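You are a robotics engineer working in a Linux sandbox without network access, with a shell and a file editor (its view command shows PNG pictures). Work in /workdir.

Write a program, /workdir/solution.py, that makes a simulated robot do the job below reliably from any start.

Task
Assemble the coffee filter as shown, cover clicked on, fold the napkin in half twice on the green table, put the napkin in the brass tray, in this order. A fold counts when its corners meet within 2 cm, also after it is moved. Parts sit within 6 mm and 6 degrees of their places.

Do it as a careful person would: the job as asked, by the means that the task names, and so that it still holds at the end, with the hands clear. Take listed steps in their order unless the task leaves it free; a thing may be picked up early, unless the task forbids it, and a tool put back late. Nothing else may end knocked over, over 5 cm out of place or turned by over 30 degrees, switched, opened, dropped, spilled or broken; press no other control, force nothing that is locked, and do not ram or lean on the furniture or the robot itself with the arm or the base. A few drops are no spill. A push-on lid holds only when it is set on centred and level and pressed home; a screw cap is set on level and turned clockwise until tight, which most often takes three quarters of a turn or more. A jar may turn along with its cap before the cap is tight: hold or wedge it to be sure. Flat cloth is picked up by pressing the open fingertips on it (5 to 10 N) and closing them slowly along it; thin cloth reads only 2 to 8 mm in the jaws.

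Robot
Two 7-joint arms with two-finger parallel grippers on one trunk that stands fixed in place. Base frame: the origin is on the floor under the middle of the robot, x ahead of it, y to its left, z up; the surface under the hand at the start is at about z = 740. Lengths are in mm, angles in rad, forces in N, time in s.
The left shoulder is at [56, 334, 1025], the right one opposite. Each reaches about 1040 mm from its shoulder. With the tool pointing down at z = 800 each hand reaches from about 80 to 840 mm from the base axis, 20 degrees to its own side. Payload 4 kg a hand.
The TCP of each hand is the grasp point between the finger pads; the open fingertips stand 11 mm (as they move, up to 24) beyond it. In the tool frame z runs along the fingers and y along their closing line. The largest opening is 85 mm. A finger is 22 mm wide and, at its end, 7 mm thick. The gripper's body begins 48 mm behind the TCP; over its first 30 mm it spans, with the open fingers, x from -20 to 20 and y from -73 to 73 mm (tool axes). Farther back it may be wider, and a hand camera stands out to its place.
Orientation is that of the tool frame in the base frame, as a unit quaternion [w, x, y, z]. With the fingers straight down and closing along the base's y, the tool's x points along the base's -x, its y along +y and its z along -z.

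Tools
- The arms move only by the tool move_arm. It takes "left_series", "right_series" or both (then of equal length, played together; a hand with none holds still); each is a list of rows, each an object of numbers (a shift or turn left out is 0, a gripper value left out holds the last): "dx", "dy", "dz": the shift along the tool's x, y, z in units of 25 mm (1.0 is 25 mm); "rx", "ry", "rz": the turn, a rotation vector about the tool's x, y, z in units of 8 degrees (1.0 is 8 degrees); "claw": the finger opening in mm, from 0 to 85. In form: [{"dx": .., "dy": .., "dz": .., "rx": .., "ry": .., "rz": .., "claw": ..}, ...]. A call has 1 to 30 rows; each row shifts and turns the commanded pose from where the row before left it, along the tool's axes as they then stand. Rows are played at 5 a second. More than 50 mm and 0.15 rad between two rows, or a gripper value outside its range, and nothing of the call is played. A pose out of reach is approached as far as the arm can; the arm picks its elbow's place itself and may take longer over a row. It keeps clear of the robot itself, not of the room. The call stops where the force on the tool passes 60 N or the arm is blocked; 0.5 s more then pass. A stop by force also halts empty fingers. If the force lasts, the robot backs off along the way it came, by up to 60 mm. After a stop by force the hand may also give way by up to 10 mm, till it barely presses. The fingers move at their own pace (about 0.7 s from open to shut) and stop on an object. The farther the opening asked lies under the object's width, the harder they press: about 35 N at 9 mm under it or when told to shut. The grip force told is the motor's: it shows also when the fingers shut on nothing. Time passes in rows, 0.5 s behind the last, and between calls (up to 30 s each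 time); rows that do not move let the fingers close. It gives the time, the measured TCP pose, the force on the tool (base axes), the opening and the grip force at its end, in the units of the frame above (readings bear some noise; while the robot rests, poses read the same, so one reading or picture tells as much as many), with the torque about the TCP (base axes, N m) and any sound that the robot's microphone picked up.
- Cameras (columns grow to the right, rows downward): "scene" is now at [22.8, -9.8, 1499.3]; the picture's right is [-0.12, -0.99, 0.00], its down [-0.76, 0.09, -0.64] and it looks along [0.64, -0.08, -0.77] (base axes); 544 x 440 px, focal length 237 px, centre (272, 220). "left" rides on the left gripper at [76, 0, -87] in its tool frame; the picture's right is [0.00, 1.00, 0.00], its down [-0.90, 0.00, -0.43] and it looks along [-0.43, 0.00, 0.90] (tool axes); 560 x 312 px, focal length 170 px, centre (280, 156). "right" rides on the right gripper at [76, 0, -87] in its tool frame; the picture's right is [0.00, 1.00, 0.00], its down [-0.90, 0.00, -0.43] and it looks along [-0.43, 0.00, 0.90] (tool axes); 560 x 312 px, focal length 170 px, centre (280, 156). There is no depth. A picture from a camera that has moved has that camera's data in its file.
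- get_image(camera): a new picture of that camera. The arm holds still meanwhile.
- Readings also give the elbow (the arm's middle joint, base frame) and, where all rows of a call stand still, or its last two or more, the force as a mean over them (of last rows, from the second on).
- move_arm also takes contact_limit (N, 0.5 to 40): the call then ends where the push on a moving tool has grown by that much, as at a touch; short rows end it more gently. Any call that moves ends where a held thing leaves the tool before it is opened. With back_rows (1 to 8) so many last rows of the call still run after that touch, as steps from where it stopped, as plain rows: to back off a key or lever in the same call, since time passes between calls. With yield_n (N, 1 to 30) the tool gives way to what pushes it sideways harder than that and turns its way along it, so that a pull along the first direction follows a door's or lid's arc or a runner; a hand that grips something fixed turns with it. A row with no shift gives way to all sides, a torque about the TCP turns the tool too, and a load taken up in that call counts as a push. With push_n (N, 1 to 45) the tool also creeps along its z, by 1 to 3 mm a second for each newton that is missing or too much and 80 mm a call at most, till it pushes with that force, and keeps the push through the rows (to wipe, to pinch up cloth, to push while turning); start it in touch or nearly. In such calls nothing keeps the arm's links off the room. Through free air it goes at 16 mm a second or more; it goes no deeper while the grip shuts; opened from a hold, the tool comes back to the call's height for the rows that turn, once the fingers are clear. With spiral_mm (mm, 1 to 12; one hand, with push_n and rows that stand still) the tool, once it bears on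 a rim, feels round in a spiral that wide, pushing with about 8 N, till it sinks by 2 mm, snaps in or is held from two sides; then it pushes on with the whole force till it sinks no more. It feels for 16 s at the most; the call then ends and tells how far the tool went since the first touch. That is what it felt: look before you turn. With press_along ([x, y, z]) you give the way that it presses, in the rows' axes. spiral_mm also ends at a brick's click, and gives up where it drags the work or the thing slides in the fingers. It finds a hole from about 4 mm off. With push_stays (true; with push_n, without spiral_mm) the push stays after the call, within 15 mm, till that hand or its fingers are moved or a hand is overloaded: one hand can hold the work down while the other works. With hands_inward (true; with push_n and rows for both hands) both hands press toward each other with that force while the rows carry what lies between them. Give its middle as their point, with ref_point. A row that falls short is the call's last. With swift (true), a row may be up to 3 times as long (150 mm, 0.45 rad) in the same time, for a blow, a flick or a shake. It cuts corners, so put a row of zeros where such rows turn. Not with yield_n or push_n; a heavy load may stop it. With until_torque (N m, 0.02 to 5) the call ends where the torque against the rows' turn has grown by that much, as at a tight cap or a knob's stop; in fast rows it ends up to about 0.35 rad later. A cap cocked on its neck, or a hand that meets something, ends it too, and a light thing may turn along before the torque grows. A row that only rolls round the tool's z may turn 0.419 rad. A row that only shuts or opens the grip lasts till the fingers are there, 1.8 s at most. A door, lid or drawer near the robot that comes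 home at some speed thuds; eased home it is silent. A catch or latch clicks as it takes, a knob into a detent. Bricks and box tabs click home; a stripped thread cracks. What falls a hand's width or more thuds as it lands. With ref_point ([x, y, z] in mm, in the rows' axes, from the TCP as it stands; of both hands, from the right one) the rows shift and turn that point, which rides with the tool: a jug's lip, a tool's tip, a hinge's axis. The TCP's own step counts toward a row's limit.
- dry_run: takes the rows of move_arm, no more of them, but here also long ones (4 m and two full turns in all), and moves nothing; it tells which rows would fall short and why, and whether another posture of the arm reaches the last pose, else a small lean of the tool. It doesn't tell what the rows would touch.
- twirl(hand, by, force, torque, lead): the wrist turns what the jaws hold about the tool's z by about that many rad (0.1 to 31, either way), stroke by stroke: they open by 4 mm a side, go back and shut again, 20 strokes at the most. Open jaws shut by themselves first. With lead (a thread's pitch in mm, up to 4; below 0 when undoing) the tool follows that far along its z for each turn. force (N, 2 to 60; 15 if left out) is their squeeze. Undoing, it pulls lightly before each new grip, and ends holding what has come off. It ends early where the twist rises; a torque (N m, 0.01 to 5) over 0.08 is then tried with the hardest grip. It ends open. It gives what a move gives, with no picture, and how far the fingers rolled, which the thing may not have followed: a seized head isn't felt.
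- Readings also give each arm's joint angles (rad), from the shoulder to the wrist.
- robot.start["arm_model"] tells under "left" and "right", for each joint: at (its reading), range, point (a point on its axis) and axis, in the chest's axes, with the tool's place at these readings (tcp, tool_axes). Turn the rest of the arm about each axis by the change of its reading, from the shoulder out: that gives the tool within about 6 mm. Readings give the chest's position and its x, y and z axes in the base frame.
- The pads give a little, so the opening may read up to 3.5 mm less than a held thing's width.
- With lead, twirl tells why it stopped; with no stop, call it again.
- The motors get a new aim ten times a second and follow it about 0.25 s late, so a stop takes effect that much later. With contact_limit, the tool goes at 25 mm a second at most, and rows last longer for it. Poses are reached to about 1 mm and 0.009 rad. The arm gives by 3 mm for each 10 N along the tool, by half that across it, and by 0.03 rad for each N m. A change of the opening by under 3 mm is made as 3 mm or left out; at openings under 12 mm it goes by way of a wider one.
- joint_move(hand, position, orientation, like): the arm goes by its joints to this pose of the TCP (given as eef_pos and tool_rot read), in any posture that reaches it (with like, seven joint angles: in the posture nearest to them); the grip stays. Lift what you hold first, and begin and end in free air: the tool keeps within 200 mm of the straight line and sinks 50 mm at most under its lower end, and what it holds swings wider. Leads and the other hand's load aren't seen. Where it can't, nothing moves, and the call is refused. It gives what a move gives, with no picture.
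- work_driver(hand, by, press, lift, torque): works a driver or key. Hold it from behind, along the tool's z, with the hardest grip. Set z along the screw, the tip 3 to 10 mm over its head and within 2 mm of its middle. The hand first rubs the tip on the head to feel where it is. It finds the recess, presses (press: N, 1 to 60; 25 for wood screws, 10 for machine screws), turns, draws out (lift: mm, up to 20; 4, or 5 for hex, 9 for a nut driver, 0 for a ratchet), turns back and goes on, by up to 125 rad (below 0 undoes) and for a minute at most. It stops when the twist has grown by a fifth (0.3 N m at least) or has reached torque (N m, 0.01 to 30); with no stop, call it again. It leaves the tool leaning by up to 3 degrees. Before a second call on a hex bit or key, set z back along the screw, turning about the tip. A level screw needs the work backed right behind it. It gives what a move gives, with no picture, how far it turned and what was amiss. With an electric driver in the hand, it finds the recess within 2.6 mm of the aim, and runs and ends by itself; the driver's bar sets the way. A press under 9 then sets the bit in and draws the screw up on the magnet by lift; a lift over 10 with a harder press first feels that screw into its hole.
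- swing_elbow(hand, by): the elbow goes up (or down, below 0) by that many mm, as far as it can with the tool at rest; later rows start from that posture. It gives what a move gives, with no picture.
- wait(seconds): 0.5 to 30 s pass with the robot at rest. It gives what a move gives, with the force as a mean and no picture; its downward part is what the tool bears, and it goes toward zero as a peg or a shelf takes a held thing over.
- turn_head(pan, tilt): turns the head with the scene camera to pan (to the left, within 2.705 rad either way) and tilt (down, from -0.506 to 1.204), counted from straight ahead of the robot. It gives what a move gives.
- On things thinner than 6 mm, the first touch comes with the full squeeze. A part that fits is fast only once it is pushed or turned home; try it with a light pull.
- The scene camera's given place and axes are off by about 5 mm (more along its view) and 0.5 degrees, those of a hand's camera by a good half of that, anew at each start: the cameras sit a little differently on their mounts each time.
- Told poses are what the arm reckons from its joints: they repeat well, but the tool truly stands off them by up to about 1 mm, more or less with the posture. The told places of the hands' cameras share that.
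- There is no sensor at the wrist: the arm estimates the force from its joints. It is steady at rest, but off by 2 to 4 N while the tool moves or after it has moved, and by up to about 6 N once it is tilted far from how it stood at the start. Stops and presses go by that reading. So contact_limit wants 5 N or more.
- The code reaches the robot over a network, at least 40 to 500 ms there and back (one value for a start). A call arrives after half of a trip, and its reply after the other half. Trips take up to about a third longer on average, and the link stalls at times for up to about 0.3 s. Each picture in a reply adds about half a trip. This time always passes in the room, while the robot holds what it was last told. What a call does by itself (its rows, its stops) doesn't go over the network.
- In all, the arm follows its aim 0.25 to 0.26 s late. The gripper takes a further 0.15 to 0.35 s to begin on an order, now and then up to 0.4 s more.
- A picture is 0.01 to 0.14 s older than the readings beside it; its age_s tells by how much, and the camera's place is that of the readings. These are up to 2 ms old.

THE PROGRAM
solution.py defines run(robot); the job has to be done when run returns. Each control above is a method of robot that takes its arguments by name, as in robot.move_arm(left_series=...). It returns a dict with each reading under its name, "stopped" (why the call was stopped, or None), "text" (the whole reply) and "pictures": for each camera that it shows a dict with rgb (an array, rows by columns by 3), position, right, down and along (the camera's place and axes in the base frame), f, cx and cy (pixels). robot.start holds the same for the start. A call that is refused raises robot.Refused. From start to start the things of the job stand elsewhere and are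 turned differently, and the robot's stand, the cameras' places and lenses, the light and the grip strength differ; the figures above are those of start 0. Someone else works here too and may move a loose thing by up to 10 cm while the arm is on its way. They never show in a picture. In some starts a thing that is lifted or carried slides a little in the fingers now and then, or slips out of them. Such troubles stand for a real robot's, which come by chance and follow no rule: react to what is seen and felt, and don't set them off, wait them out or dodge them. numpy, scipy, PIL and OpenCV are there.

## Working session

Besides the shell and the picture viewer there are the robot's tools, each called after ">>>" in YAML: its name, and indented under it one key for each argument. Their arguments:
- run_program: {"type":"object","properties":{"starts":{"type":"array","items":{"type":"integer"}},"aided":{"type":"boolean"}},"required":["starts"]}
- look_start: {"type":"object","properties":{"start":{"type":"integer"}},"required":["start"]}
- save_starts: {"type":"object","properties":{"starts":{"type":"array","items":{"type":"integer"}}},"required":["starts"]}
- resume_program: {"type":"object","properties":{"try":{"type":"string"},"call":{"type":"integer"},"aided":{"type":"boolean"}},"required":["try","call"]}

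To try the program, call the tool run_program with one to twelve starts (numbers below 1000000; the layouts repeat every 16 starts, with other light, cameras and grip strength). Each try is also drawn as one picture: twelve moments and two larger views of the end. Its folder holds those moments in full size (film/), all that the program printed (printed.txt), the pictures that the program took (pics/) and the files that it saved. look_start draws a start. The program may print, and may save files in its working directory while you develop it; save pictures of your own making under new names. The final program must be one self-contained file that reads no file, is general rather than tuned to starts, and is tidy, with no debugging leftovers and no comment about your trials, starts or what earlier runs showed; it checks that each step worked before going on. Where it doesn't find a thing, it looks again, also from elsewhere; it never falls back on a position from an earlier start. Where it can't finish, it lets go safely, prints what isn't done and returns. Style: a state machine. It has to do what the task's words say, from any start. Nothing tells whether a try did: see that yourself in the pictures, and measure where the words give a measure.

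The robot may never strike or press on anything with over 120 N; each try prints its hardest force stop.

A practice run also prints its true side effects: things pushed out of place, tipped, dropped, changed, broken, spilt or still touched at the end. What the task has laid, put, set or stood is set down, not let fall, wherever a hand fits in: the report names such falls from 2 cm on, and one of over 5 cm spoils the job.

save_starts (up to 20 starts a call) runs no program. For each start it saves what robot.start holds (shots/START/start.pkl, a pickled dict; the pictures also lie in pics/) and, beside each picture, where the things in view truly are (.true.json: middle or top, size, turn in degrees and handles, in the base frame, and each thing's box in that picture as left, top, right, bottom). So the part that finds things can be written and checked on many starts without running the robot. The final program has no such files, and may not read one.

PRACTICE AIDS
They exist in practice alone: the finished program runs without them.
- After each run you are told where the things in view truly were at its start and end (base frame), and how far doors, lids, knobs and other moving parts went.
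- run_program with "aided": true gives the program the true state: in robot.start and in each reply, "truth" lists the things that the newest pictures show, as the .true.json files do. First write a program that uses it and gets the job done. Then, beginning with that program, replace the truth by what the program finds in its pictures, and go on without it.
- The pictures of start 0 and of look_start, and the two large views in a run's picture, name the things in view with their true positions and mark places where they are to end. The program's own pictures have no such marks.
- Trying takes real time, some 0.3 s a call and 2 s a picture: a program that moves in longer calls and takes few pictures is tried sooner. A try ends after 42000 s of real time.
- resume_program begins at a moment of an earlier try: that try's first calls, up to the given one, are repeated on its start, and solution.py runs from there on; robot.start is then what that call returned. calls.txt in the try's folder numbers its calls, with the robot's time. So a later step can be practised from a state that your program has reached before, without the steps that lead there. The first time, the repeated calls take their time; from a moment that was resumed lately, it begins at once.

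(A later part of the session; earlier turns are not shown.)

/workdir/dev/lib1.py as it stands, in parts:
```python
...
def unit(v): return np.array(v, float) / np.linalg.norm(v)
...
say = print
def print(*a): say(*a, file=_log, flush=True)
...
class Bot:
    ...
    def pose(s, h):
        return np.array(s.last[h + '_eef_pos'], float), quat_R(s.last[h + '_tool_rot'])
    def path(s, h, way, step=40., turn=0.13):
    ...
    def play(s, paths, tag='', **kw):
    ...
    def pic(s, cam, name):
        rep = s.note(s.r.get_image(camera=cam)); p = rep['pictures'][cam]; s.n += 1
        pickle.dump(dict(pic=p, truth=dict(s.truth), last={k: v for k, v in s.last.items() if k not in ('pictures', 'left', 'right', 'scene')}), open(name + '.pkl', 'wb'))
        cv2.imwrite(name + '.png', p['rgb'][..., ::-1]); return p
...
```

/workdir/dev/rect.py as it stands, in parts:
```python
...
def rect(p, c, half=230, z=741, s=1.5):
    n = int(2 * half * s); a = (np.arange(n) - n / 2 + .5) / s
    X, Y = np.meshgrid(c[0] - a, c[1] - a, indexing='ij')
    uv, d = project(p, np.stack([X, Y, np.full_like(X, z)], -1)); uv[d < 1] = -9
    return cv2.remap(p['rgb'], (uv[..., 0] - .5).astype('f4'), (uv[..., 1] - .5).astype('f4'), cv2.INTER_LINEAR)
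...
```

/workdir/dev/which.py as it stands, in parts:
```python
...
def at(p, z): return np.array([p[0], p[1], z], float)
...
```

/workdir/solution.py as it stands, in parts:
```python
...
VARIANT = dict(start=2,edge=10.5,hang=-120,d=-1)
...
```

```bash
cd /workdir; cat dev/lib1.py; cat dev/mk.sh; cat dev/which.py
```

```text
import numpy as np, cv2, pickle, time
from scipy.spatial.transform import Rotation as Rot

def quat_R(q):
    return Rot.from_quat([q[1], q[2], q[3], q[0]]).as_matrix()
def R_quat(R):
    x, y, z, w = Rot.from_matrix(R).as_quat(); return [float(v) for v in (w, x, y, z)]
DOWN = np.diag([-1., 1., -1.])
CAM = np.array([76., 0, -87])
def rv(v): return Rot.from_rotvec(np.array(v, float)).as_matrix()
def down(yaw=0., pitch=0., roll=0.):
    return rv([0, 0, yaw]) @ rv([0, -pitch, 0]) @ rv([roll, 0, 0]) @ DOWN
def tip(w): return 11 + 57.15 * (np.cos(np.arcsin(w / 114.3 - 0.092)) - 0.759)
rad = np.radians
def unit(v): return np.array(v, float) / np.linalg.norm(v)
_log = open('log.txt', 'w')
say = print
def print(*a): say(*a, file=_log, flush=True)
KNOWN = ('time', 'left_', 'right_', 'chest', 'head', 'left joints', 'right joints')

class Bot:
    def __init__(s, robot):
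        s.r = robot; s.last = robot.start; s.truth = {}; s.n = 0
        s.note(robot.start)
        s.cmd = {h: s.pose(h) for h in ('left', 'right')}
    def note(s, rep):
        if 'left_eef_pos' in rep: s.last = rep
        for t in rep.get('truth') or []: s.truth[t['name']] = t
        return rep
    def pose(s, h):
        return np.array(s.last[h + '_eef_pos'], float), quat_R(s.last[h + '_tool_rot'])
    def path(s, h, way, step=40., turn=0.13):
        p, R = s.cmd[h]; out = []
        for w in way:
            p1 = np.array(w[0], float); R1 = R if len(w) < 2 or w[1] is None else w[1]
            r = Rot.from_matrix(R.T @ R1).as_rotvec()
            n = max(1, int(np.ceil(max(np.linalg.norm(p1 - p) / step, np.linalg.norm(r) / turn))))
            for i in range(1, n + 1):
                out.append((p + (p1 - p) * i / n, R @ rv(r * i / n), w[2] if len(w) > 2 else None))
            p, R = p1, R1
        return out
    def rows(s, h, poses):
        p, R = s.cmd[h]; rows = []
        for p1, R1, claw in poses:
            t = R.T @ (p1 - p) / 25.; r = Rot.from_matrix(R.T @ R1).as_rotvec() / rad(8)
            row = dict(zip(('dx', 'dy', 'dz', 'rx', 'ry', 'rz'), map(float, [*t, *r])))
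            if claw is not None: row['claw'] = float(claw)
            rows.append(row); p, R = p1, R1
        return rows
    def play(s, paths, tag='', **kw):
        n = max(map(len, paths.values()))
        paths = {h: list(v) + [v[-1]] * (n - len(v)) for h, v in paths.items()}
        for i in range(0, n, 30):
            part = {h: v[i:i + 30] for h, v in paths.items()}
            rep = s.note(s.r.move_arm(**{h + '_series': s.rows(h, v) for h, v in part.items()}, **kw)); s.n += 1
            for h, v in part.items():
                s.cmd[h] = v[-1][:2]
                if rep['stopped']:
                    k = int(np.argmin([np.linalg.norm(q[0] - s.pose(h)[0]) for q in v]))
                    s.cmd[h] = (s.pose(h)[0], v[k][1])
            if rep['stopped']: break
        s.show(rep, paths, tag)
        return rep
    def show(s, rep, hands, tag=''):
        for h in hands:
            p, R = s.pose(h)
            print(f"#{s.n} {rep['time']} {tag} {h} at {p} err {np.round(p - s.cmd[h][0], 1)} {np.round(np.degrees(Rot.from_matrix(R @ s.cmd[h][1].T).magnitude()), 1)}deg F {rep[h + '_force']} w {rep[h + '_grip_width']} g {rep[h + '_grip_force']}")
        for l in rep['text'].split('\n'):
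            if not l.startswith(KNOWN): print('    |', l[:110])
    def go(s, h, p, R=None, claw=None, step=40., tag='go', **kw):
        return s.play({h: s.path(h, [(p, R, claw)], step)}, tag, **kw)
    def claw(s, h, ws, tag='claw', **kw):
        return s.play({h: [(*s.cmd[h], w) for w in ws]}, tag, **kw)
    def pic(s, cam, name):
        rep = s.note(s.r.get_image(camera=cam)); p = rep['pictures'][cam]; s.n += 1
        pickle.dump(dict(pic=p, truth=dict(s.truth), last={k: v for k, v in s.last.items() if k not in ('pictures', 'left', 'right', 'scene')}), open(name + '.pkl', 'wb'))
        cv2.imwrite(name + '.png', p['rgb'][..., ::-1]); return p
    def nap(s):
        t = s.truth['napkin']; c = np.array(t['own_corners']); print('   NAP', c.astype(int).tolist(), 'top', t['top_z'], 'open', t['lies_open'], {k: v for k, v in t.items() if k not in ('name', 'corners', 'own_corners', 'top_z', 'lies_open', 'centre')})
    def corners(s):
        c = np.array(s.truth['napkin']['own_corners']); m = c.mean(0)
        if not hasattr(s, 'idx'):
            f = lambda a, b: np.argmax((c - m) @ [a, b, 0])
            s.idx = dict(nl=f(-1, 1), nr=f(-1, -1), fl=f(1, 1), fr=f(1, -1))
        return {k: c[i] for k, i in s.idx.items()}
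    def az(s, h, p): return np.arctan2(p[1] - (334 if h == 'left' else -334), p[0] - 58)
    def turn_path(s, h, p, yaw1, claw=None):
        R = s.cmd[h][1]; y = np.arctan2(-R[0, 1], R[1, 1])
        est = s.az(h, s.cmd[h][0]) + np.pi + (-1 if h == 'left' else 1) * s.last[h + '_joint angles'][6]
        yaw0 = y + 2 * np.pi * np.round((est - y) / 2 / np.pi)
        yaw1 = s.az(h, p) + (yaw1 - s.az(h, p)) % (2 * np.pi)
        n = max(1, int(np.ceil(abs(yaw1 - yaw0) / 0.13)), int(np.ceil(np.linalg.norm(p - s.cmd[h][0]) / 40))); p0 = s.cmd[h][0]
        return [(p0 + (p - p0) * i / n, down(yaw0 + (yaw1 - yaw0) * i / n), claw) for i in range(1, n + 1)]
#!/bin/bash
# mk.sh eN 'dict(...)'
cd /workdir; (cat dev/lib1.py dev/which.py; echo "VARIANT = ${2:-dict()}"; cat dev/$1.py) > solution.py

NAPC = {0: [642.0, -95.0], 1: [467.0, -62.0], 2: [460.0, 22.0], 3: [619.0, 38.0], 4: [609.0, -9.0], 5: [679.0, -12.0], 6: [458.0, 67.0], 7: [457.0, 80.0], 8: [522.0, 89.0], 9: [555.0, 23.0], 10: [552.0, 74.0], 11: [532.0, -63.0], 12: [442.0, 27.0], 13: [643.0, -51.0], 14: [554.0, 88.0], 15: [609.0, 79.0]}
def which(b): return min(NAPC, key=lambda s: np.linalg.norm(np.array(NAPC[s]) - b.truth['napkin']['centre'][:2]))
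Z = np.array([0, 0, 1.])
def at(p, z): return np.array([p[0], p[1], z], float)
def arc(p0, p1, height, n=16):
    return [p0 + (p1 - p0) * (1 - np.cos(t)) / 2 + Z * height * np.sin(t) ** 1.3 for t in np.linspace(0, np.pi, n + 1)[1:].clip(0, np.pi - 1e-9)]
def gaps(b, tag):
    C = b.corners(); b.nap()
    say(tag, 'nl-fl', (C['nl'] - C['fl']).astype(int), 'nr-fr', (C['nr'] - C['fr']).astype(int), 'fr-fl', (C['fr'] - C['fl']).astype(int),
        'max', int(max(np.linalg.norm(p - q) for p in C.values() for q in C.values())))
```

```bash
cd /workdir; cat dev/e13.py; cat dev/rect.py; cat dev/sheet.py
```

```text
V = dict(w0=56, push=8, edge=1, inn=22, d=1, hang=75, roll=12, dv=0, skew=2.5, bias=-1.8, start=1, stop=9, lean=0)
V.update(VARIANT)
H = ('left', 'right'); sg = dict(left=1, right=-1)
def pinch(b, g, W0, push=8, lay=1, side=None):
    b.play({h: b.path(h, [(at(g[h], 740 + 1.5 * lay + k + 11 * abs(b.cmd[h][1][2, 0])) - b.cmd[h][1][:, 2] * tip(W0),) for k in (12, 5, 1.5)]) for h in g}, 'down')
    ws = [W0] * 3 + list(np.linspace(W0, 13, int((W0 - 13) / 5.5) + 2)[1:]) + [0]
    b.play({h: [(b.cmd[h][0] + (W0 - max(w, 4)) / 2 * np.array((side or {}).get(h, [0, 0, 0])), b.cmd[h][1], w) for w in ws] for h in g}, 'pinch', push_n=push)
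    for h in g: b.cmd[h] = (at(b.cmd[h][0], b.pose(h)[0][2] - 4.5), b.cmd[h][1])
def own(b): return np.array(b.truth['napkin']['own_corners'])
def fmt(o): return ' | '.join(' '.join(str(int(round(x))) for x in q) for q in o)
def fold1(b):
    C = b.corners(); u = unit(at(C['fr'] + C['fl'] - C['nr'] - C['nl'], 0)); v = np.cross(Z, u); a = np.arctan2(u[1], u[0])
    N = dict(left='nl', right='nr'); F = dict(left='fl', right='fr'); W0 = 56
    g = {h: (C[N[h]] + C[F[h]]) / 2 - sg[h] * 22 * v + u * (V['bias'] + sg[h] * V['skew']) for h in H}
    b.play({h: b.turn_path(h, at(g[h], 850), a + sg[h] * rad(90), W0) for h in H}, 'to')
    pinch(b, g, W0)
    def way(h, pts): return [(at(g[h] + u * s, 764.5 + z),) for s, z in pts]
    s0 = -185
    b.play({h: b.path(h, way(h, [(0, 40), (0, 178), (s0, 185)]), 25) for h in H}, 'lift')
    b.play({h: b.path(h, way(h, [(s0 + s, z) for s, z in [(10, 160), (45, 135), (185, 14), (200, 12)]]), 20) for h in H}, 'lay')
    w = [b.last[h + '_grip_width'] for h in H]
    b.play({h: [(*b.cmd[h], 20)] for h in H}, 'open')
    b.play({h: b.path(h, [(b.cmd[h][0] + Z * 40,), (b.cmd[h][0] + Z * 100 - u * 80,)], 25) for h in H}, 'up')
    b.pic('right', 'f1'); C = b.corners(); say('call', b.n, w, 'top-bottom', fmt([(C[N[h]] - C[F[h]]) @ np.array([-u, v, Z]).T for h in H]), b.truth['napkin']['top_z'])
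def fold2(b):
    O = own(b); L = (O[0] + O[3]) / 2; Rr = (O[1] + O[2]) / 2
    v = unit(at(L - Rr, 0)); u = np.cross(v, Z); a = np.arctan2(u[1], u[0])
    e = (L + Rr) / 2 + v * V['dv']; W0 = V['w0']
    near, far = V.get('near', 'left'), 'right' if V.get('near', 'left') == 'left' else 'left'
    g = {near: e - u * V['edge'], far: e + u * (163 - V['inn'])}
    across = V.get('across'); side = None; yn = a
    if across: g[near] = g[near] + u * (W0 / 2 + 3.5); side = {near: u * across}; yn = a + sg[near] * rad(90)
    def rel(tag):
        p, R = b.pose(near); t = p + R[:, 2] * 24.5
        say(f"{tag:5}", [b.last[h + '_grip_width'] for h in (near, far)], fmt((own(b)[[3, 2, 1, 0]] - t) @ np.array([u, v, Z]).T))
    b.play({near: b.turn_path(near, at(g[near] - u * 30 + v * 60 * sg[near], 860), yn, W0), far: b.turn_path(far, at(g[far] + u * 30 + v * 60 * sg[far], 860), a + np.pi, W0)}, 'turn')
    RL = {h: rv((1 if h == far else -1) * rad(V['lean']) * v) @ b.cmd[h][1] for h in H}
    b.play({h: b.path(h, [(at(g[h], 785) - RL[h][:, 2] * 24.5, RL[h])]) for h in H}, 'to')
    b.pic(near, 'n0')
    pinch(b, g, W0, V['push'], 2, side)
    if across: g[near] = g[near] + u * across * (W0 - 4) / 2
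    b.pic(near, 'n1'); rel('pinch')
    R2 = {h: rv(-sg[h] * rad(V['roll']) * u) @ b.cmd[h][1] for h in H}
    def way(h, pts): return [(at(g[h] + v * s, 740 + z) - R2[h][:, 2] * 24.5, R2[h]) for s, z in pts]
    s0 = V['hang']; d = V['d']
    b.play({h: b.path(h, way(h, [(0, 50), (0, 180), (s0, 185)]), 20) for h in H}, 'lift')
    b.pic(near, 'n2'); rel('hang')
    b.play({h: b.path(h, way(h, [(s0 - d * s, z) for s, z in [(10, 166), (50, 150), (80, 130), (205, 18), (215, 16)]]), 20) for h in H}, 'lay')
    b.play({h: [(*b.cmd[h], 24)] for h in H}, 'open')
    b.play({h: b.path(h, [(b.cmd[h][0] - R2[h][:, 2] * 40,)] + way(h, [(s0 - d * 120, 130)]), 25) for h in H}, 'up')
    b.pic(far, 'f4'); b.pic(near, 'n4'); rel('done'); O = own(b)
    say('call', b.n, 'max', int(max(np.linalg.norm(p - q) for p in O for q in O)), b.truth['napkin']['top_z'], b.truth['napkin']['lies_open'], 'REACH' * ('reach' in open('log.txt').read()))
def run(robot):
    b = Bot(robot); say(VARIANT)
    if V['start'] > 1: b.pic('scene', 's')
    if V['start'] <= 1: fold1(b)
    if V['start'] <= 2 <= V['stop']: fold2(b)
import numpy as np, cv2, pickle, sys
def project(p, P):
    d = P - np.array(p['position']); z = d @ np.array(p['along'])
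    return np.stack([p['cx'] + p['f'] * (d @ np.array(p['right'])) / z, p['cy'] + p['f'] * (d @ np.array(p['down'])) / z], -1), z
def rect(p, c, half=230, z=741, s=1.5):
    n = int(2 * half * s); a = (np.arange(n) - n / 2 + .5) / s
    X, Y = np.meshgrid(c[0] - a, c[1] - a, indexing='ij')
    uv, d = project(p, np.stack([X, Y, np.full_like(X, z)], -1)); uv[d < 1] = -9
    return cv2.remap(p['rgb'], (uv[..., 0] - .5).astype('f4'), (uv[..., 1] - .5).astype('f4'), cv2.INTER_LINEAR)
if __name__ == '__main__':
    out, half, s, cols = sys.argv[1], float(sys.argv[2]), float(sys.argv[3]), int(sys.argv[4]); ims = []
    for f in sys.argv[5:]:
        d = pickle.load(open(f, 'rb')); t = d['truth']['napkin']; c = t['centre']
        im = rect(d['pic'], c, half, s=s)[..., ::-1].copy(); n = len(im)
        for i, q in enumerate(t['own_corners']):
            xy = (int(n / 2 - (q[1] - c[1]) * s), int(n / 2 - (q[0] - c[0]) * s)); cv2.circle(im, xy, 2, [(255, 0, 0), (255, 255, 0), (0, 255, 255), (255, 0, 255)][i], -1)
        cv2.putText(im, f[-20:-4], (2, 12), 0, .45, (0, 255, 255)); ims.append(im)
    while len(ims) % cols: ims.append(ims[0] * 0)
    cv2.imwrite(out, np.vstack([np.hstack(ims[i:i + cols]) for i in range(0, len(ims), cols)]))
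import sys, cv2, numpy as np
# usage: sheet.py out cols scale crop(x0,y0,x1,y1|-) files...
out, cols, sc, crop = sys.argv[1], int(sys.argv[2]), float(sys.argv[3]), sys.argv[4]
ims = []
for f in sys.argv[5:]:
    im = cv2.imread(f)
    if im is None: continue
    if im.shape[0] == 312:
        if crop != '-':
            x0, y0, x1, y1 = map(int, crop.split(',')); im = im[y0:y1, x0:x1]
        im = im[::-1, ::-1]
    im = cv2.resize(im, None, fx=sc, fy=sc, interpolation=cv2.INTER_CUBIC)
    cv2.putText(im, '/'.join(f.split('/')[-2:])[:-4], (3, 14), 0, 0.45, (0, 255, 255), 1)
    ims.append(im)
H = max(i.shape[0] for i in ims); W = max(i.shape[1] for i in ims)
S = np.zeros((H * ((len(ims) + cols - 1) // cols), W * cols, 3), np.uint8)
for k, i in enumerate(ims): S[H * (k // cols):H * (k // cols) + i.shape[0], W * (k % cols):W * (k % cols) + i.shape[1]] = i
cv2.imwrite(out, S)
```

```bash
cd /workdir; for r in runs/01[1-9]_* runs/02* runs/03*; do echo "$r: $(head -1 $r/printed.txt | cut -c1-110) => $(grep -E 'max' $r/printed.txt | tail -1 | cut -c1-60)"; done; cat runs/032_start11/printed.txt | cut -c1-200; cat runs/032_start11/calls.txt | cut -c1-100; python3 dev/sheet.py /tmp/a.png 2 1.4 - runs/032_start11/{n0,n1,n2,n4}.png
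```

```text
runs/011_start11: {'w0': 56, 'push': 8, 'inn': 14, 'inf': 14} => max 90 [[443.0, 41.0, 745.0], [463.0, -94.0, 741.0], [618.0,
runs/012_start11: every row is in reach [ 0.  0. -1.] [ 0.98480775 -0.17364818  0.        ] => 
runs/013_start11: left 290 .... .... .... .... .... .... .... .... .... => 
runs/014_start11: {'w0': 56, 'push': 8, 'inn': 14, 'inf': 14} => max 30 [[423.0, -99.0, 741.0], [438.0, -236.0, 764.0], [608.
runs/015_start11: {'w0': 56, 'push': 8, 'inn': 14, 'inf': 14} => max 40 [[420.0, -69.0, 741.0], [440.0, -225.0, 760.0], [607.
runs/016_start12: {'w0': 56, 'push': 8, 'inn': 14, 'inf': 14} => max 31 [[336.0, -108.0, 761.0], [507.0, -133.0, 754.0], [514
runs/017_start9: {'w0': 56, 'push': 8, 'inn': 14, 'inf': 14} => max 27 [[469.0, -63.0, 753.0], [635.0, -123.0, 766.0], [683.
runs/018_start11: {'shake': 70} => max 30 778.0 0.28 
runs/019_start12: {'ten': 8} => max 45 770.0 0.3 REACH
runs/020_start11: {} => max 21 768.0 0.27 
runs/021_start12: {} => max 45 781.0 0.26 REACH
runs/022_start11: {'w0': 82, 'lean': 10} => max 60 769.0 0.29 
runs/023_start11: {'w0': 40, 'lean': 7} => max 180 772.0 0.35 
runs/024_start11: {} => call 22 max 44 786.0 0.27 
runs/024_start12: {} => call 22 max 185 779.0 0.33 REACH
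runs/024_start9: {} => call 22 max 37 772.0 0.27 
runs/025_start11: {'start': 2, 'dv': 5} => call 14 max 128 776.0 0.32 
runs/026_start11: {'start': 2, 'dv': 2, 'w0': 46} => call 14 max 235 779.0 0.34 
runs/027_start11: {'start': 2, 'dv': 2, 'w0': 46, 'edge': -8} => call 14 max 224 778.0 0.34 
runs/028_start11: {'start': 2, 'edge': 7} => call 14 max 30 787.0 0.26 
runs/029_start11: {'start': 2, 'edge': 6, 'across': 1, 'w0': 44, 'inn': 18, 'hang': -110, 'd': -1} => call 14 max 72 782.0 0.29 
runs/030_start11: {'start': 2} => call 17 max 251 777.0 0.37 
runs/031_start11: {'start': 2, 'tests': [(8, 3, 35, 35, -12), (8, 3, 35, 45, 12), (8, 1, 35, 35, -12), (8, 1, 35, 45, 12), (3, 3 => 
runs/032_start11: {'start': 2, 'edge': 10.5, 'hang': -120, 'd': -1} => call 14 max 44 779.0 0.27 
runs/033_start9: {'start': 2, 'edge': 10.5, 'hang': -120, 'd': -1} => call 14 max 354 757.0 0.52 REACH
{'start': 2, 'edge': 10.5, 'hang': -120, 'd': -1}
pinch [1.6, 3.7] 4 140 0 | 11 -151 0 | 3 -143 0 | -1 153 0
hang  [0.9, 1.9] 18 27 -157 | 7 -24 -150 | 12 -24 -146 | 15 31 -159
done  [23.6, 23.9] 25 -25 -130 | 7 -58 -129 | 25 -69 -129 | 15 -25 -129
call 14 max 44 779.0 0.27 
1 6.6 s move_arm
2 8.6 s move_arm
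3 10.1 s move_arm
4 18.3 s move_arm
5 22.1 s move_arm
6 26.1 s move_arm
7 27.3 s move_arm
8 29.1 s move_arm
9 29.2 s get_image
10 29.4 s get_image
11 32.8 s move_arm
12 34.2 s move_arm
13 34.3 s get_image
14 35.6 s move_arm
15 44.3 s move_arm
16 44.4 s get_image
17 48.5 s move_arm
18 48.6 s get_image
19 52.7 s move_arm
20 54.2 s move_arm
21 56.4 s move_arm
22 56.5 s get_image
23 56.8 s get_image
```

View /tmp/a.png

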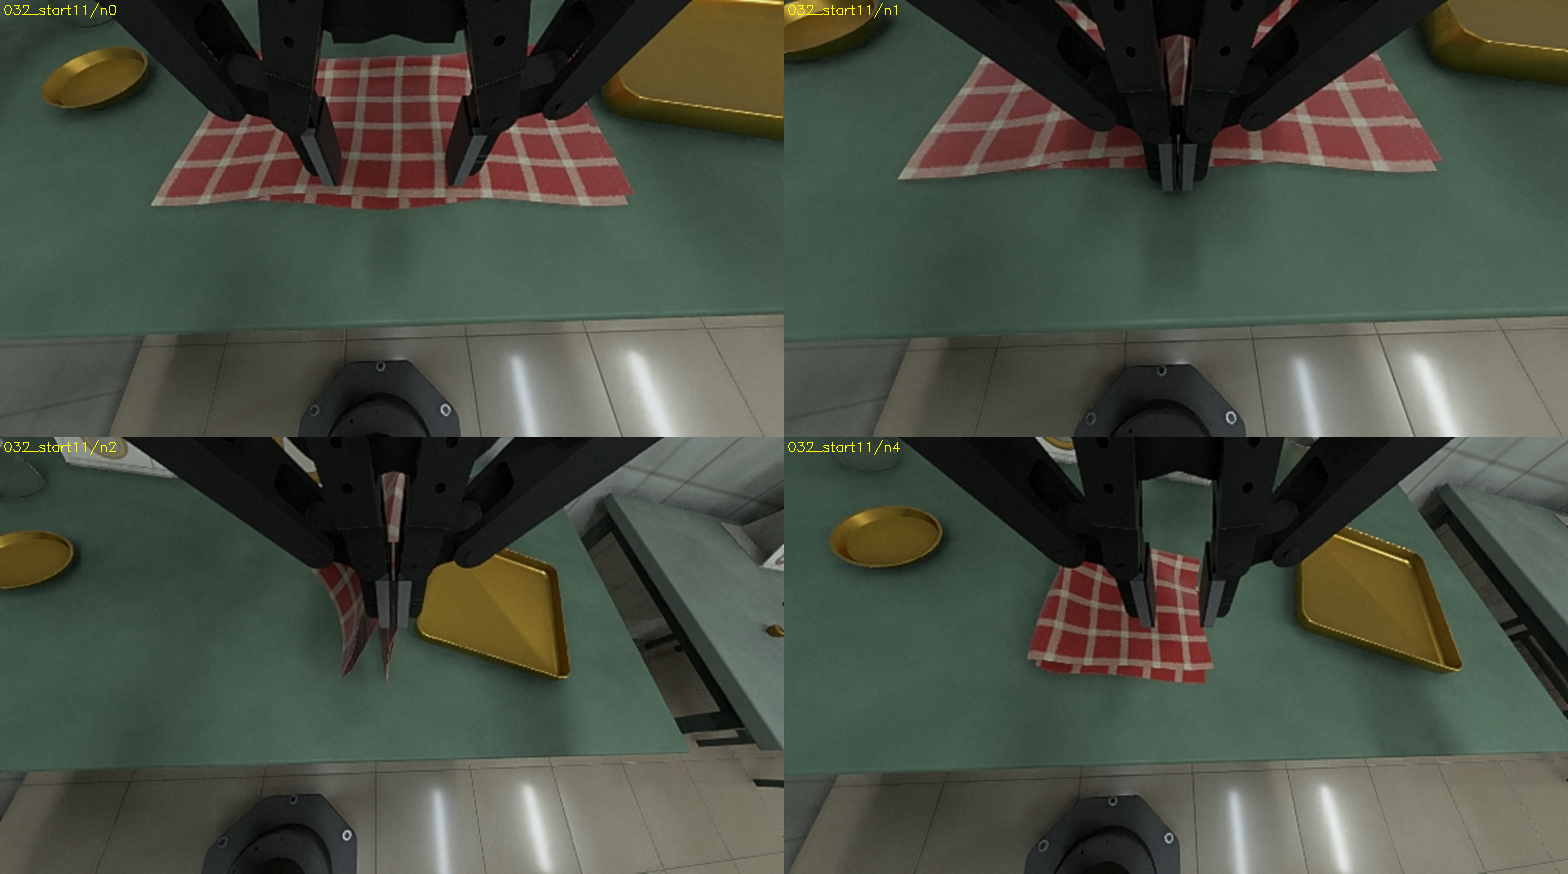

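```bash
cd /workdir; cat > dev/e16.py <<'E'
V = dict(d=-1, near='left', way=[], step=20, pics=0)
V.update(VARIANT)
H = ('left', 'right')
def own(b): return np.array(b.truth['napkin']['own_corners'])
def fmt(o): return ' | '.join(' '.join(str(int(round(x))) for x in q) for q in o)
def run(robot):
    b = Bot(robot); say(VARIANT); near = V['near']; far = 'right' if near == 'left' else 'left'
    T = {h: b.cmd[h][0] + b.cmd[h][1][:, 2] * 24.5 for h in H}
    u = unit(at(T[far] - T[near], 0)); v = np.cross(Z, u); d = V['d']
    b.pic('scene', 's')
    def rel(tag):
        p, R = b.pose(near); t = at(p + R[:, 2] * 24.5, 741)
        say(tag, [b.last[h + '_grip_width'] for h in (near, far)], fmt((own(b)[[3, 2, 1, 0]] - t) @ np.array([u, -d * v, Z]).T))
    rel('hang')
    for i, seg in enumerate(V['way']):
        b.play({h: b.path(h, [(at(T[h] - d * v * s, 740 + z) - b.cmd[h][1][:, 2] * 24.5,) for s, z in seg], V['step']) for h in H}, 'lay')
        if V['pics']: b.pic(near, f'n{i}')
        rel(str(seg[-1]))
    O = own(b); say('max', int(max(np.linalg.norm(p - q) for p in O for q in O)), 'REACH' * ('reach' in open('log.txt').read()))
E
dev/mk.sh e16 "dict(pics=1, way=[[(10,166)],[(30,158)],[(50,150)],[(65,140)],[(80,130)],[(110,103)],[(150,67)],[(205,18),(215,16)]])"
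```

```text
(no output)
```

>>> resume_program:
  try: "032_start11"
  call: 18
  aided: true

```text
start 11: the program ran to its end; ended at 60 s after 17 calls; force stops 0; side effects: cf napkin is still touched; picture: runs/034_start11/film.png
truly, at the start (base frame, mm): drip saucer middle [534.0, 221.0, 746.0], turned -116.0 degrees; filter pot middle [665.0, 299.0, 770.0], turned 151.0 degrees; coffee chamber middle [536.0, 412.0, 773.0], turned -111.0 degrees; plunger middle [376.0, 403.0, 756.0], turned 156.0 degrees; filter cover middle [481.0, 330.0, 752.0], turned 94.0 degrees; napkin middle [532.0, -63.0, 740.0], its own corners [[359.0, 118.0, 741.0], [355.0, -225.0, 741.0], [696.0, -237.0, 741.0], [701.0, 107.0, 741.0]], 100% lying open; green table top [662.0, -50.0, 740.0], turned -90.0 degrees; tray top [555.0, -387.0, 744.0], turned -105.0 degrees; leaflet middle [835.0, 66.0, 873.0], turned -86.0 degrees; brass tray middle [555.0, -387.0, 751.0], turned -105.0 degrees; coffee beaker middle [830.0, -300.0, 775.0], turned 90.0 degrees
truly, at the end (base frame, mm): drip saucer middle [534.0, 221.0, 746.0], turned -116.0 degrees; filter pot middle [665.0, 299.0, 770.0], turned 151.0 degrees; coffee chamber middle [536.0, 412.0, 773.0], turned -111.0 degrees; plunger middle [376.0, 403.0, 756.0], turned 156.0 degrees; filter cover middle [481.0, 330.0, 752.0], turned 94.0 degrees; napkin middle [476.0, -24.0, 748.0], its own corners [[401.0, -60.0, 742.0], [412.0, -124.0, 741.0], [391.0, -113.0, 741.0], [405.0, -77.0, 741.0]], 25% lying open; green table top [662.0, -50.0, 740.0], turned -90.0 degrees; tray top [555.0, -387.0, 744.0], turned -105.0 degrees; leaflet middle [835.0, 66.0, 873.0], turned -86.0 degrees; brass tray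 middle [555.0, -387.0, 751.0], turned -105.0 degrees; coffee beaker middle [830.0, -300.0, 775.0], turned 90.0 degrees
{'pics': 1, 'way': [[(10, 166)], [(30, 158)], [(50, 150)], [(65, 140)], [(80, 130)], [(110, 103)], [(150, 67)], [(205, 18), (215, 16)]]}
hang [0.9, 1.9] 18 34 26 | 8 -19 31 | 12 -18 35 | 16 39 24
(10, 166) [0.9, 1.9] 15 29 8 | 5 -25 15 | 9 -26 19 | 12 34 5
(30, 158) [0.9, 1.9] 17 22 0 | 6 -31 7 | 10 -32 11 | 14 22 0
(50, 150) [0.9, 1.9] 15 10 0 | 6 -25 0 | 22 -37 0 | 13 12 0
(65, 140) [0.9, 1.9] 16 -4 0 | 7 -40 0 | 22 -50 0 | 15 5 0
(80, 130) [0.9, 1.9] 17 -19 0 | 7 -55 0 | 22 -66 0 | 15 -5 2
(110, 103) [0.9, 1.9] 19 -50 0 | 6 -88 0 | 21 -101 0 | 18 -32 10
(150, 67) [0.9, 1.9] 21 -89 0 | 7 -129 0 | 23 -142 0 | 18 -72 10
(215, 16) [0.9, 1.9] 23 -117 0 | 10 -153 0 | 31 -164 0 | 18 -100 1
max 64
```

```bash
cd /workdir; dev/mk.sh e16 "dict(way=[[(10,166),(30,152)],[(70,146)],[(110,138)],[(160,110)],[(220,67)],[(280,18),(290,16)]])"
```

```text
(no output)
```

>>> resume_program:
  try: "032_start11"
  call: 18
  aided: true

```text
start 11: the program ran to its end; ended at 57 s after 7 calls; force stops 0; side effects: cf napkin is still touched; picture: runs/035_start11/film.png
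truly, at the start (base frame, mm): drip saucer middle [534.0, 221.0, 746.0], turned -116.0 degrees; filter pot middle [665.0, 299.0, 770.0], turned 151.0 degrees; coffee chamber middle [536.0, 412.0, 773.0], turned -111.0 degrees; plunger middle [376.0, 403.0, 756.0], turned 156.0 degrees; filter cover middle [481.0, 330.0, 752.0], turned 94.0 degrees; napkin middle [532.0, -63.0, 740.0], its own corners [[359.0, 118.0, 741.0], [355.0, -225.0, 741.0], [696.0, -237.0, 741.0], [701.0, 107.0, 741.0]], 100% lying open; green table top [662.0, -50.0, 740.0], turned -90.0 degrees; tray top [555.0, -387.0, 744.0], turned -105.0 degrees; leaflet middle [835.0, 66.0, 873.0], turned -86.0 degrees; brass tray middle [555.0, -387.0, 751.0], turned -105.0 degrees; coffee beaker middle [830.0, -300.0, 775.0], turned 90.0 degrees
truly, at the end (base frame, mm): drip saucer middle [534.0, 221.0, 746.0], turned -116.0 degrees; filter pot middle [665.0, 299.0, 770.0], turned 151.0 degrees; coffee chamber middle [536.0, 412.0, 773.0], turned -111.0 degrees; plunger middle [376.0, 403.0, 756.0], turned 156.0 degrees; filter cover middle [481.0, 330.0, 752.0], turned 94.0 degrees; napkin middle [481.0, 50.0, 746.0], its own corners [[409.0, -27.0, 741.0], [413.0, -48.0, 742.0], [396.0, -38.0, 741.0], [426.0, -34.0, 741.0]], 27% lying open; green table top [662.0, -50.0, 740.0], turned -90.0 degrees; tray top [555.0, -387.0, 744.0], turned -105.0 degrees; leaflet middle [835.0, 66.0, 873.0], turned -86.0 degrees
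{'way': [[(10, 166), (30, 152)], [(70, 146)], [(110, 138)], [(160, 110)], [(220, 67)], [(280, 18), (290, 16)]]}
hang [0.9, 1.9] 19 35 26 | 8 -18 31 | 12 -17 35 | 17 40 24
(30, 152) [0.9, 1.9] 16 14 0 | 4 -21 0 | 16 -27 0 | 12 15 0
(70, 146) [0.9, 1.9] 18 -24 0 | 8 -51 0 | 24 -62 0 | 18 -14 0
(110, 138) [0.9, 1.9] 28 -45 0 | 4 -46 0 | 18 -58 0 | 19 -29 0
(160, 110) [0.9, 1.9] 34 -79 0 | 0 -85 0 | 15 -95 0 | 17 -64 0
(220, 67) [0.9, 1.9] 35 -119 0 | 2 -126 0 | 19 -137 0 | 18 -106 0
(290, 16) [0.9, 1.9] 41 -147 0 | 11 -153 0 | 29 -163 1 | 24 -142 0
max 30
```

```bash
cd /workdir; python3 dev/sheet.py /tmp/a.png 4 2 190,60,370,250 runs/034_start11/n[0-7].png
```

```text
(no output)
```

View /tmp/a.png

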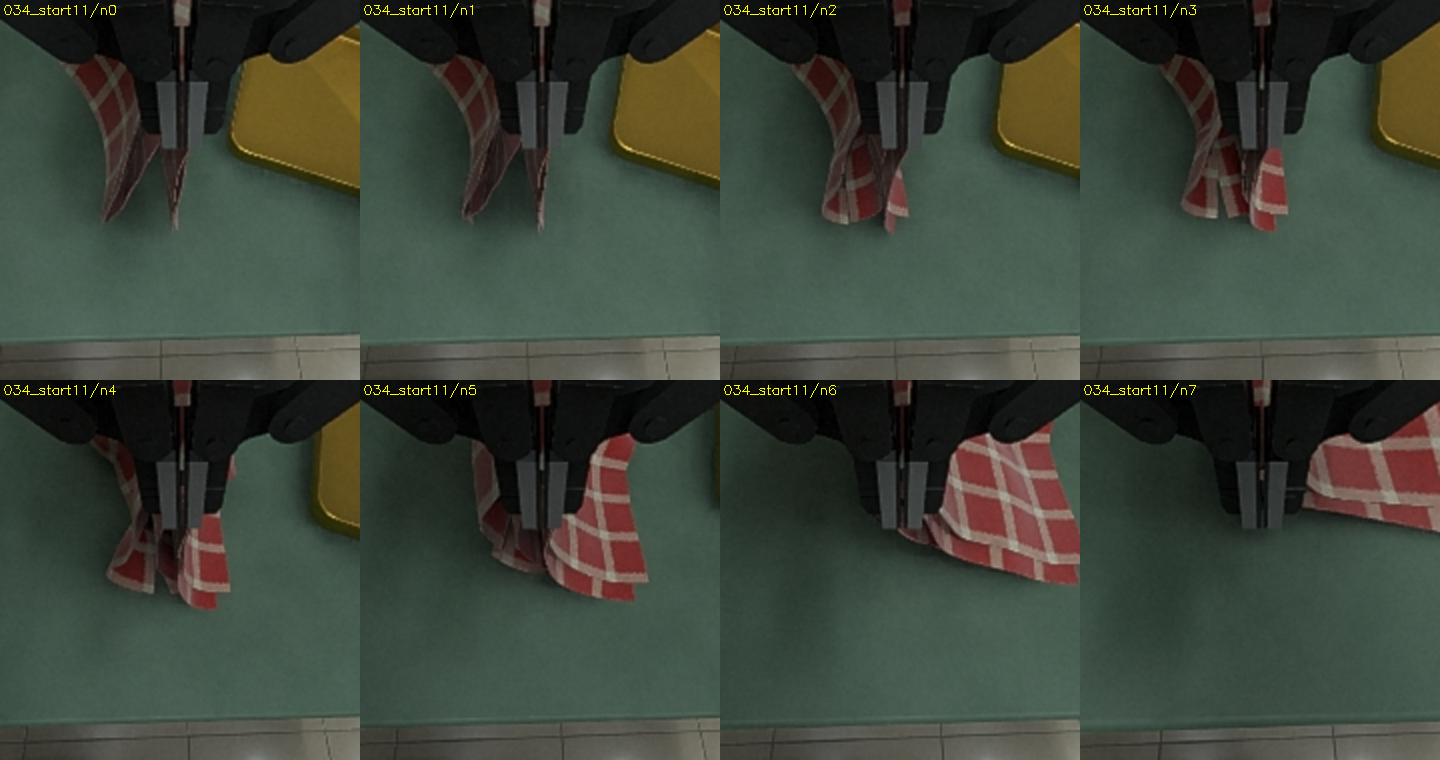

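```bash
cd /workdir; ls runs/00[4-9]_*/*.pkl | tr '\n' ' '; python3 - <<'E'
import pickle, numpy as np, cv2, sys, json
sys.path.insert(0,'dev')
from rect import *
best=[]
for s in range(16):
    st=pickle.load(open(f'shots/{s}/start.pkl','rb'))
    for cam in ('left','right'):
        T=json.load(open(f'shots/{s}/pics/000_{cam}.true.json'))
        T=T if isinstance(T,list) else T.get('things',T)
        for t in T:
            if t['name']=='napkin':
                p=st['pictures'][cam]; d=np.linalg.norm(np.array(t['centre'][:2])-np.array(p['position'][:2]))
                best.append((round(d),s,cam,t['centre']))
print(sorted(best)[:4])
ims=[]
for d,s,cam,c in sorted(best)[:2]:
    st=pickle.load(open(f'shots/{s}/start.pkl','rb'))
    ims.append(rect(st['pictures'][cam],c,200,s=2)[...,::-1])
cv2.imwrite('/tmp/a.png',np.hstack(ims))
E
```

```text
runs/004_start1/a0.pkl runs/004_start1/a1.pkl runs/004_start1/a2.pkl runs/004_start1/a3.pkl runs/004_start1/a4.pkl runs/004_start1/a5.pkl runs/004_start1/a6.pkl runs/004_start1/a7.pkl runs/004_start1/a8.pkl runs/004_start1/a9.pkl runs/004_start11/a0.pkl runs/004_start11/a1.pkl runs/004_start11/a2.pkl runs/004_start11/a3.pkl runs/004_start11/a4.pkl runs/004_start11/a5.pkl runs/004_start11/a6.pkl runs/004_start11/a7.pkl runs/004_start11/a8.pkl runs/004_start11/a9.pkl runs/004_start4/a0.pkl runs/004_start4/a1.pkl runs/004_start4/a2.pkl runs/004_start4/a3.pkl runs/004_start4/a4.pkl runs/004_start4/a5.pkl runs/004_start4/a6.pkl runs/004_start4/a7.pkl runs/004_start4/a8.pkl runs/004_start4/a9.pkl runs/005_start11/a0.pkl runs/005_start11/a1.pkl runs/005_start11/a2.pkl runs/005_start11/a3.pkl runs/005_start11/a4.pkl runs/005_start11/a5.pkl runs/005_start11/a6.pkl runs/005_start11/a7.pkl runs/005_start11/a8.pkl runs/005_start11/a9.pkl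 runs/005_start11/b0.pkl runs/005_start11/b1.pkl runs/005_start11/b2.pkl runs/005_start11/b3.pkl runs/005_start11/b4.pkl runs/005_start11/b5.pkl runs/005_start11/c0.pkl runs/005_start11/c1.pkl runs/005_start11/c2.pkl runs/005_start11/c3.pkl runs/005_start11/c4.pkl runs/005_start11/c5.pkl runs/006_start11/l0.pkl runs/006_start11/l1.pkl runs/006_start11/l2.pkl runs/006_start11/l3.pkl runs/006_start11/l4.pkl runs/006_start11/r0.pkl runs/006_start11/r1.pkl runs/006_start11/r2.pkl runs/006_start11/r3.pkl runs/006_start11/r4.pkl runs/006_start12/l0.pkl runs/006_start12/l1.pkl runs/006_start12/l2.pkl runs/006_start12/l3.pkl runs/006_start12/l4.pkl runs/006_start12/r0.pkl runs/006_start12/r1.pkl runs/006_start12/r2.pkl runs/006_start12/r3.pkl runs/006_start12/r4.pkl runs/006_start13/l0.pkl runs/006_start13/l1.pkl runs/006_start13/l2.pkl runs/006_start13/l3.pkl runs/006_start13/l4.pkl runs/006_start13/r0.pkl runs/006_start13/r1.pkl runs/006_start13/r2.pkl runs/006_start13/r3.pkl runs/006_start13/r4.pkl runs/006_start9/l0.pkl runs/006_start9/l1.pkl runs/006_start9/l2.pkl runs/006_start9/l3.pkl runs/006_start9/l4.pkl runs/006_start9/r0.pkl runs/006_start9/r1.pkl runs/006_start9/r2.pkl runs/006_start9/r3.pkl runs/006_start9/r4.pkl runs/007_start11/s00.pkl runs/007_start11/s01.pkl runs/007_start11/s02.pkl runs/007_start11/s03.pkl runs/007_start11/s04.pkl runs/007_start11/s05.pkl runs/007_start11/s06.pkl runs/007_start11/s07.pkl runs/007_start11/s10.pkl runs/007_start11/s11.pkl runs/007_start11/s12.pkl runs/007_start11/s13.pkl runs/007_start11/s14.pkl runs/007_start11/s15.pkl runs/007_start11/s16.pkl runs/007_start11/s17.pkl runs/007_start11/s20.pkl runs/007_start11/s21.pkl runs/007_start11/s22.pkl runs/007_start11/s23.pkl runs/007_start11/s24.pkl runs/007_start11/s25.pkl runs/007_start11/s26.pkl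 runs/007_start11/s27.pkl runs/007_start11/s30.pkl runs/007_start11/s31.pkl runs/007_start11/s32.pkl runs/007_start11/s33.pkl runs/007_start11/s34.pkl runs/007_start11/s35.pkl runs/007_start11/s36.pkl runs/007_start11/s37.pkl runs/007_start11/s40.pkl runs/007_start11/s41.pkl runs/007_start11/s42.pkl runs/007_start11/s43.pkl runs/007_start11/s44.pkl runs/007_start11/s45.pkl runs/007_start11/s46.pkl runs/007_start11/s47.pkl runs/008_start11/l0.pkl runs/008_start11/l1.pkl runs/008_start11/l2.pkl runs/008_start11/l3.pkl runs/008_start11/r0.pkl runs/008_start11/r1.pkl runs/008_start11/r2.pkl runs/008_start11/r3.pkl runs/008_start11/s0.pkl runs/008_start12/l0.pkl runs/008_start12/l1.pkl runs/008_start12/l2.pkl runs/008_start12/l3.pkl runs/008_start12/r0.pkl runs/008_start12/r1.pkl runs/008_start12/r2.pkl runs/008_start12/r3.pkl runs/008_start12/s0.pkl runs/008_start13/l0.pkl runs/008_start13/l1.pkl runs/008_start13/l2.pkl runs/008_start13/l3.pkl runs/008_start13/r0.pkl runs/008_start13/r1.pkl runs/008_start13/r2.pkl runs/008_start13/r3.pkl runs/008_start13/s0.pkl runs/008_start9/l0.pkl runs/008_start9/l1.pkl runs/008_start9/l2.pkl runs/008_start9/l3.pkl runs/008_start9/r0.pkl runs/008_start9/r1.pkl runs/008_start9/r2.pkl runs/008_start9/r3.pkl runs/008_start9/s0.pkl runs/009_start11/l0.pkl runs/009_start11/l1.pkl runs/009_start11/l2.pkl runs/009_start11/l3.pkl runs/009_start11/l4.pkl runs/009_start11/r0.pkl runs/009_start11/r1.pkl runs/009_start11/r2.pkl runs/009_start11/r3.pkl runs/009_start11/r4.pkl runs/009_start11/s0.pkl runs/009_start12/l0.pkl runs/009_start12/l1.pkl runs/009_start12/l2.pkl runs/009_start12/l3.pkl runs/009_start12/l4.pkl runs/009_start12/r0.pkl runs/009_start12/r1.pkl runs/009_start12/r2.pkl runs/009_start12/r3.pkl runs/009_start12/r4.pkl runs/009_start12/s0.pkl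 runs/009_start13/l0.pkl runs/009_start13/l1.pkl runs/009_start13/l2.pkl runs/009_start13/l3.pkl runs/009_start13/l4.pkl runs/009_start13/r0.pkl runs/009_start13/r1.pkl runs/009_start13/r2.pkl runs/009_start13/r3.pkl runs/009_start13/r4.pkl runs/009_start13/s0.pkl runs/009_start9/l0.pkl runs/009_start9/l1.pkl runs/009_start9/l2.pkl runs/009_start9/l3.pkl runs/009_start9/l4.pkl runs/009_start9/r0.pkl runs/009_start9/r1.pkl runs/009_start9/r2.pkl runs/009_start9/r3.pkl runs/009_start9/r4.pkl runs/009_start9/s0.pkl [(81, 11, 'right', [532.0, -63.0, 740.0]), (90, 1, 'right', [467.0, -62.0, 740.0]), (145, 12, 'right', [442.0, 27.0, 740.0]), (164, 2, 'right', [460.0, 22.0, 740.0])]
```

View /tmp/a.png

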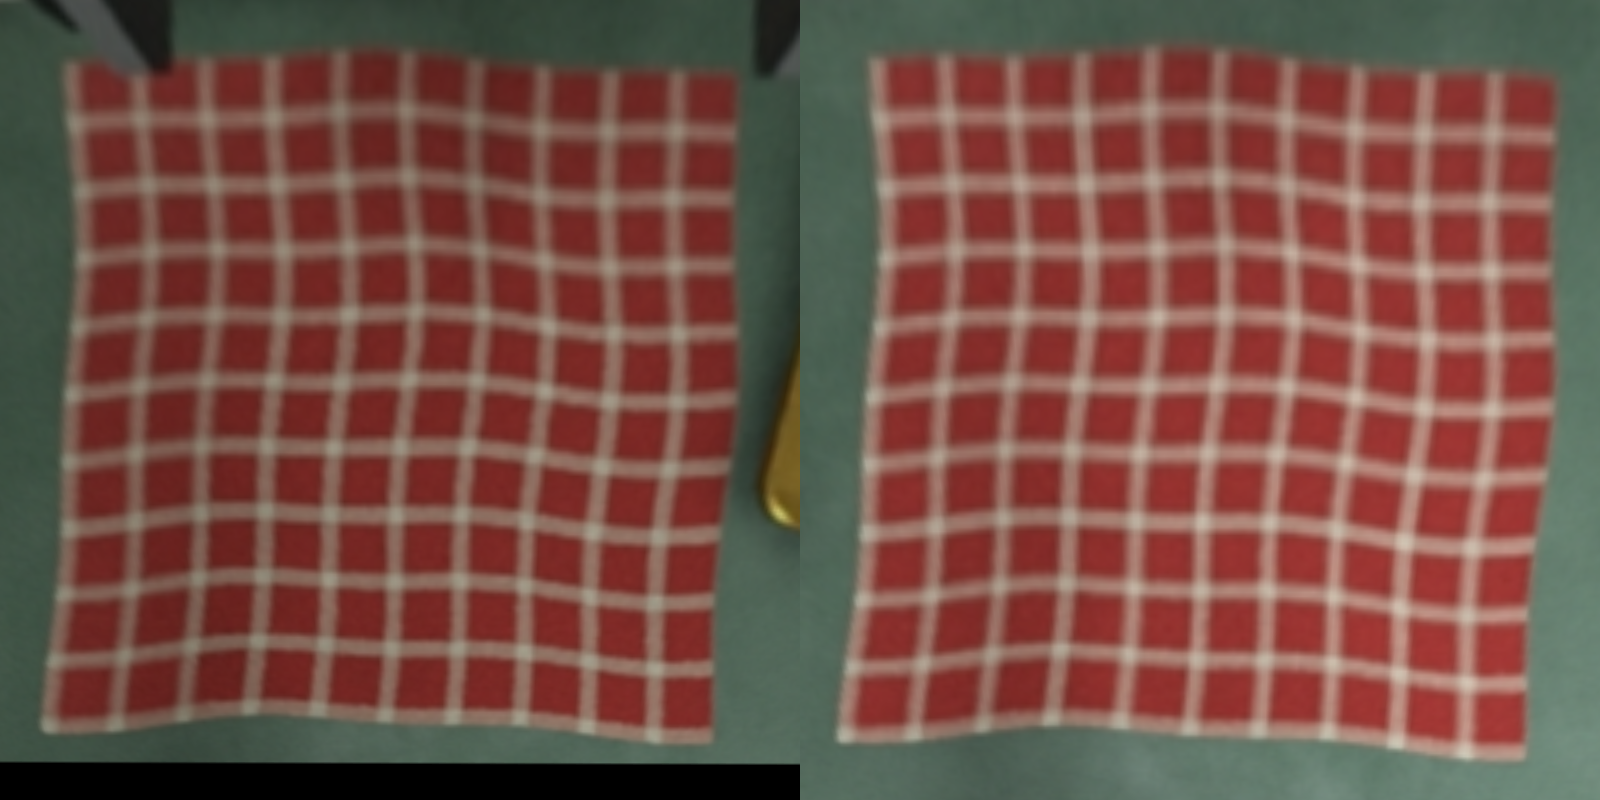

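```bash
cd /workdir; python3 dev/sheet.py /tmp/a.png 4 2.2 190,60,370,200 runs/007_start11/s0[0-7].png runs/007_start11/s3[0-7].png; grep -v '^$' runs/007_start11/printed.txt | cut -c1-150 | head -12
```

```text
(no output)
```

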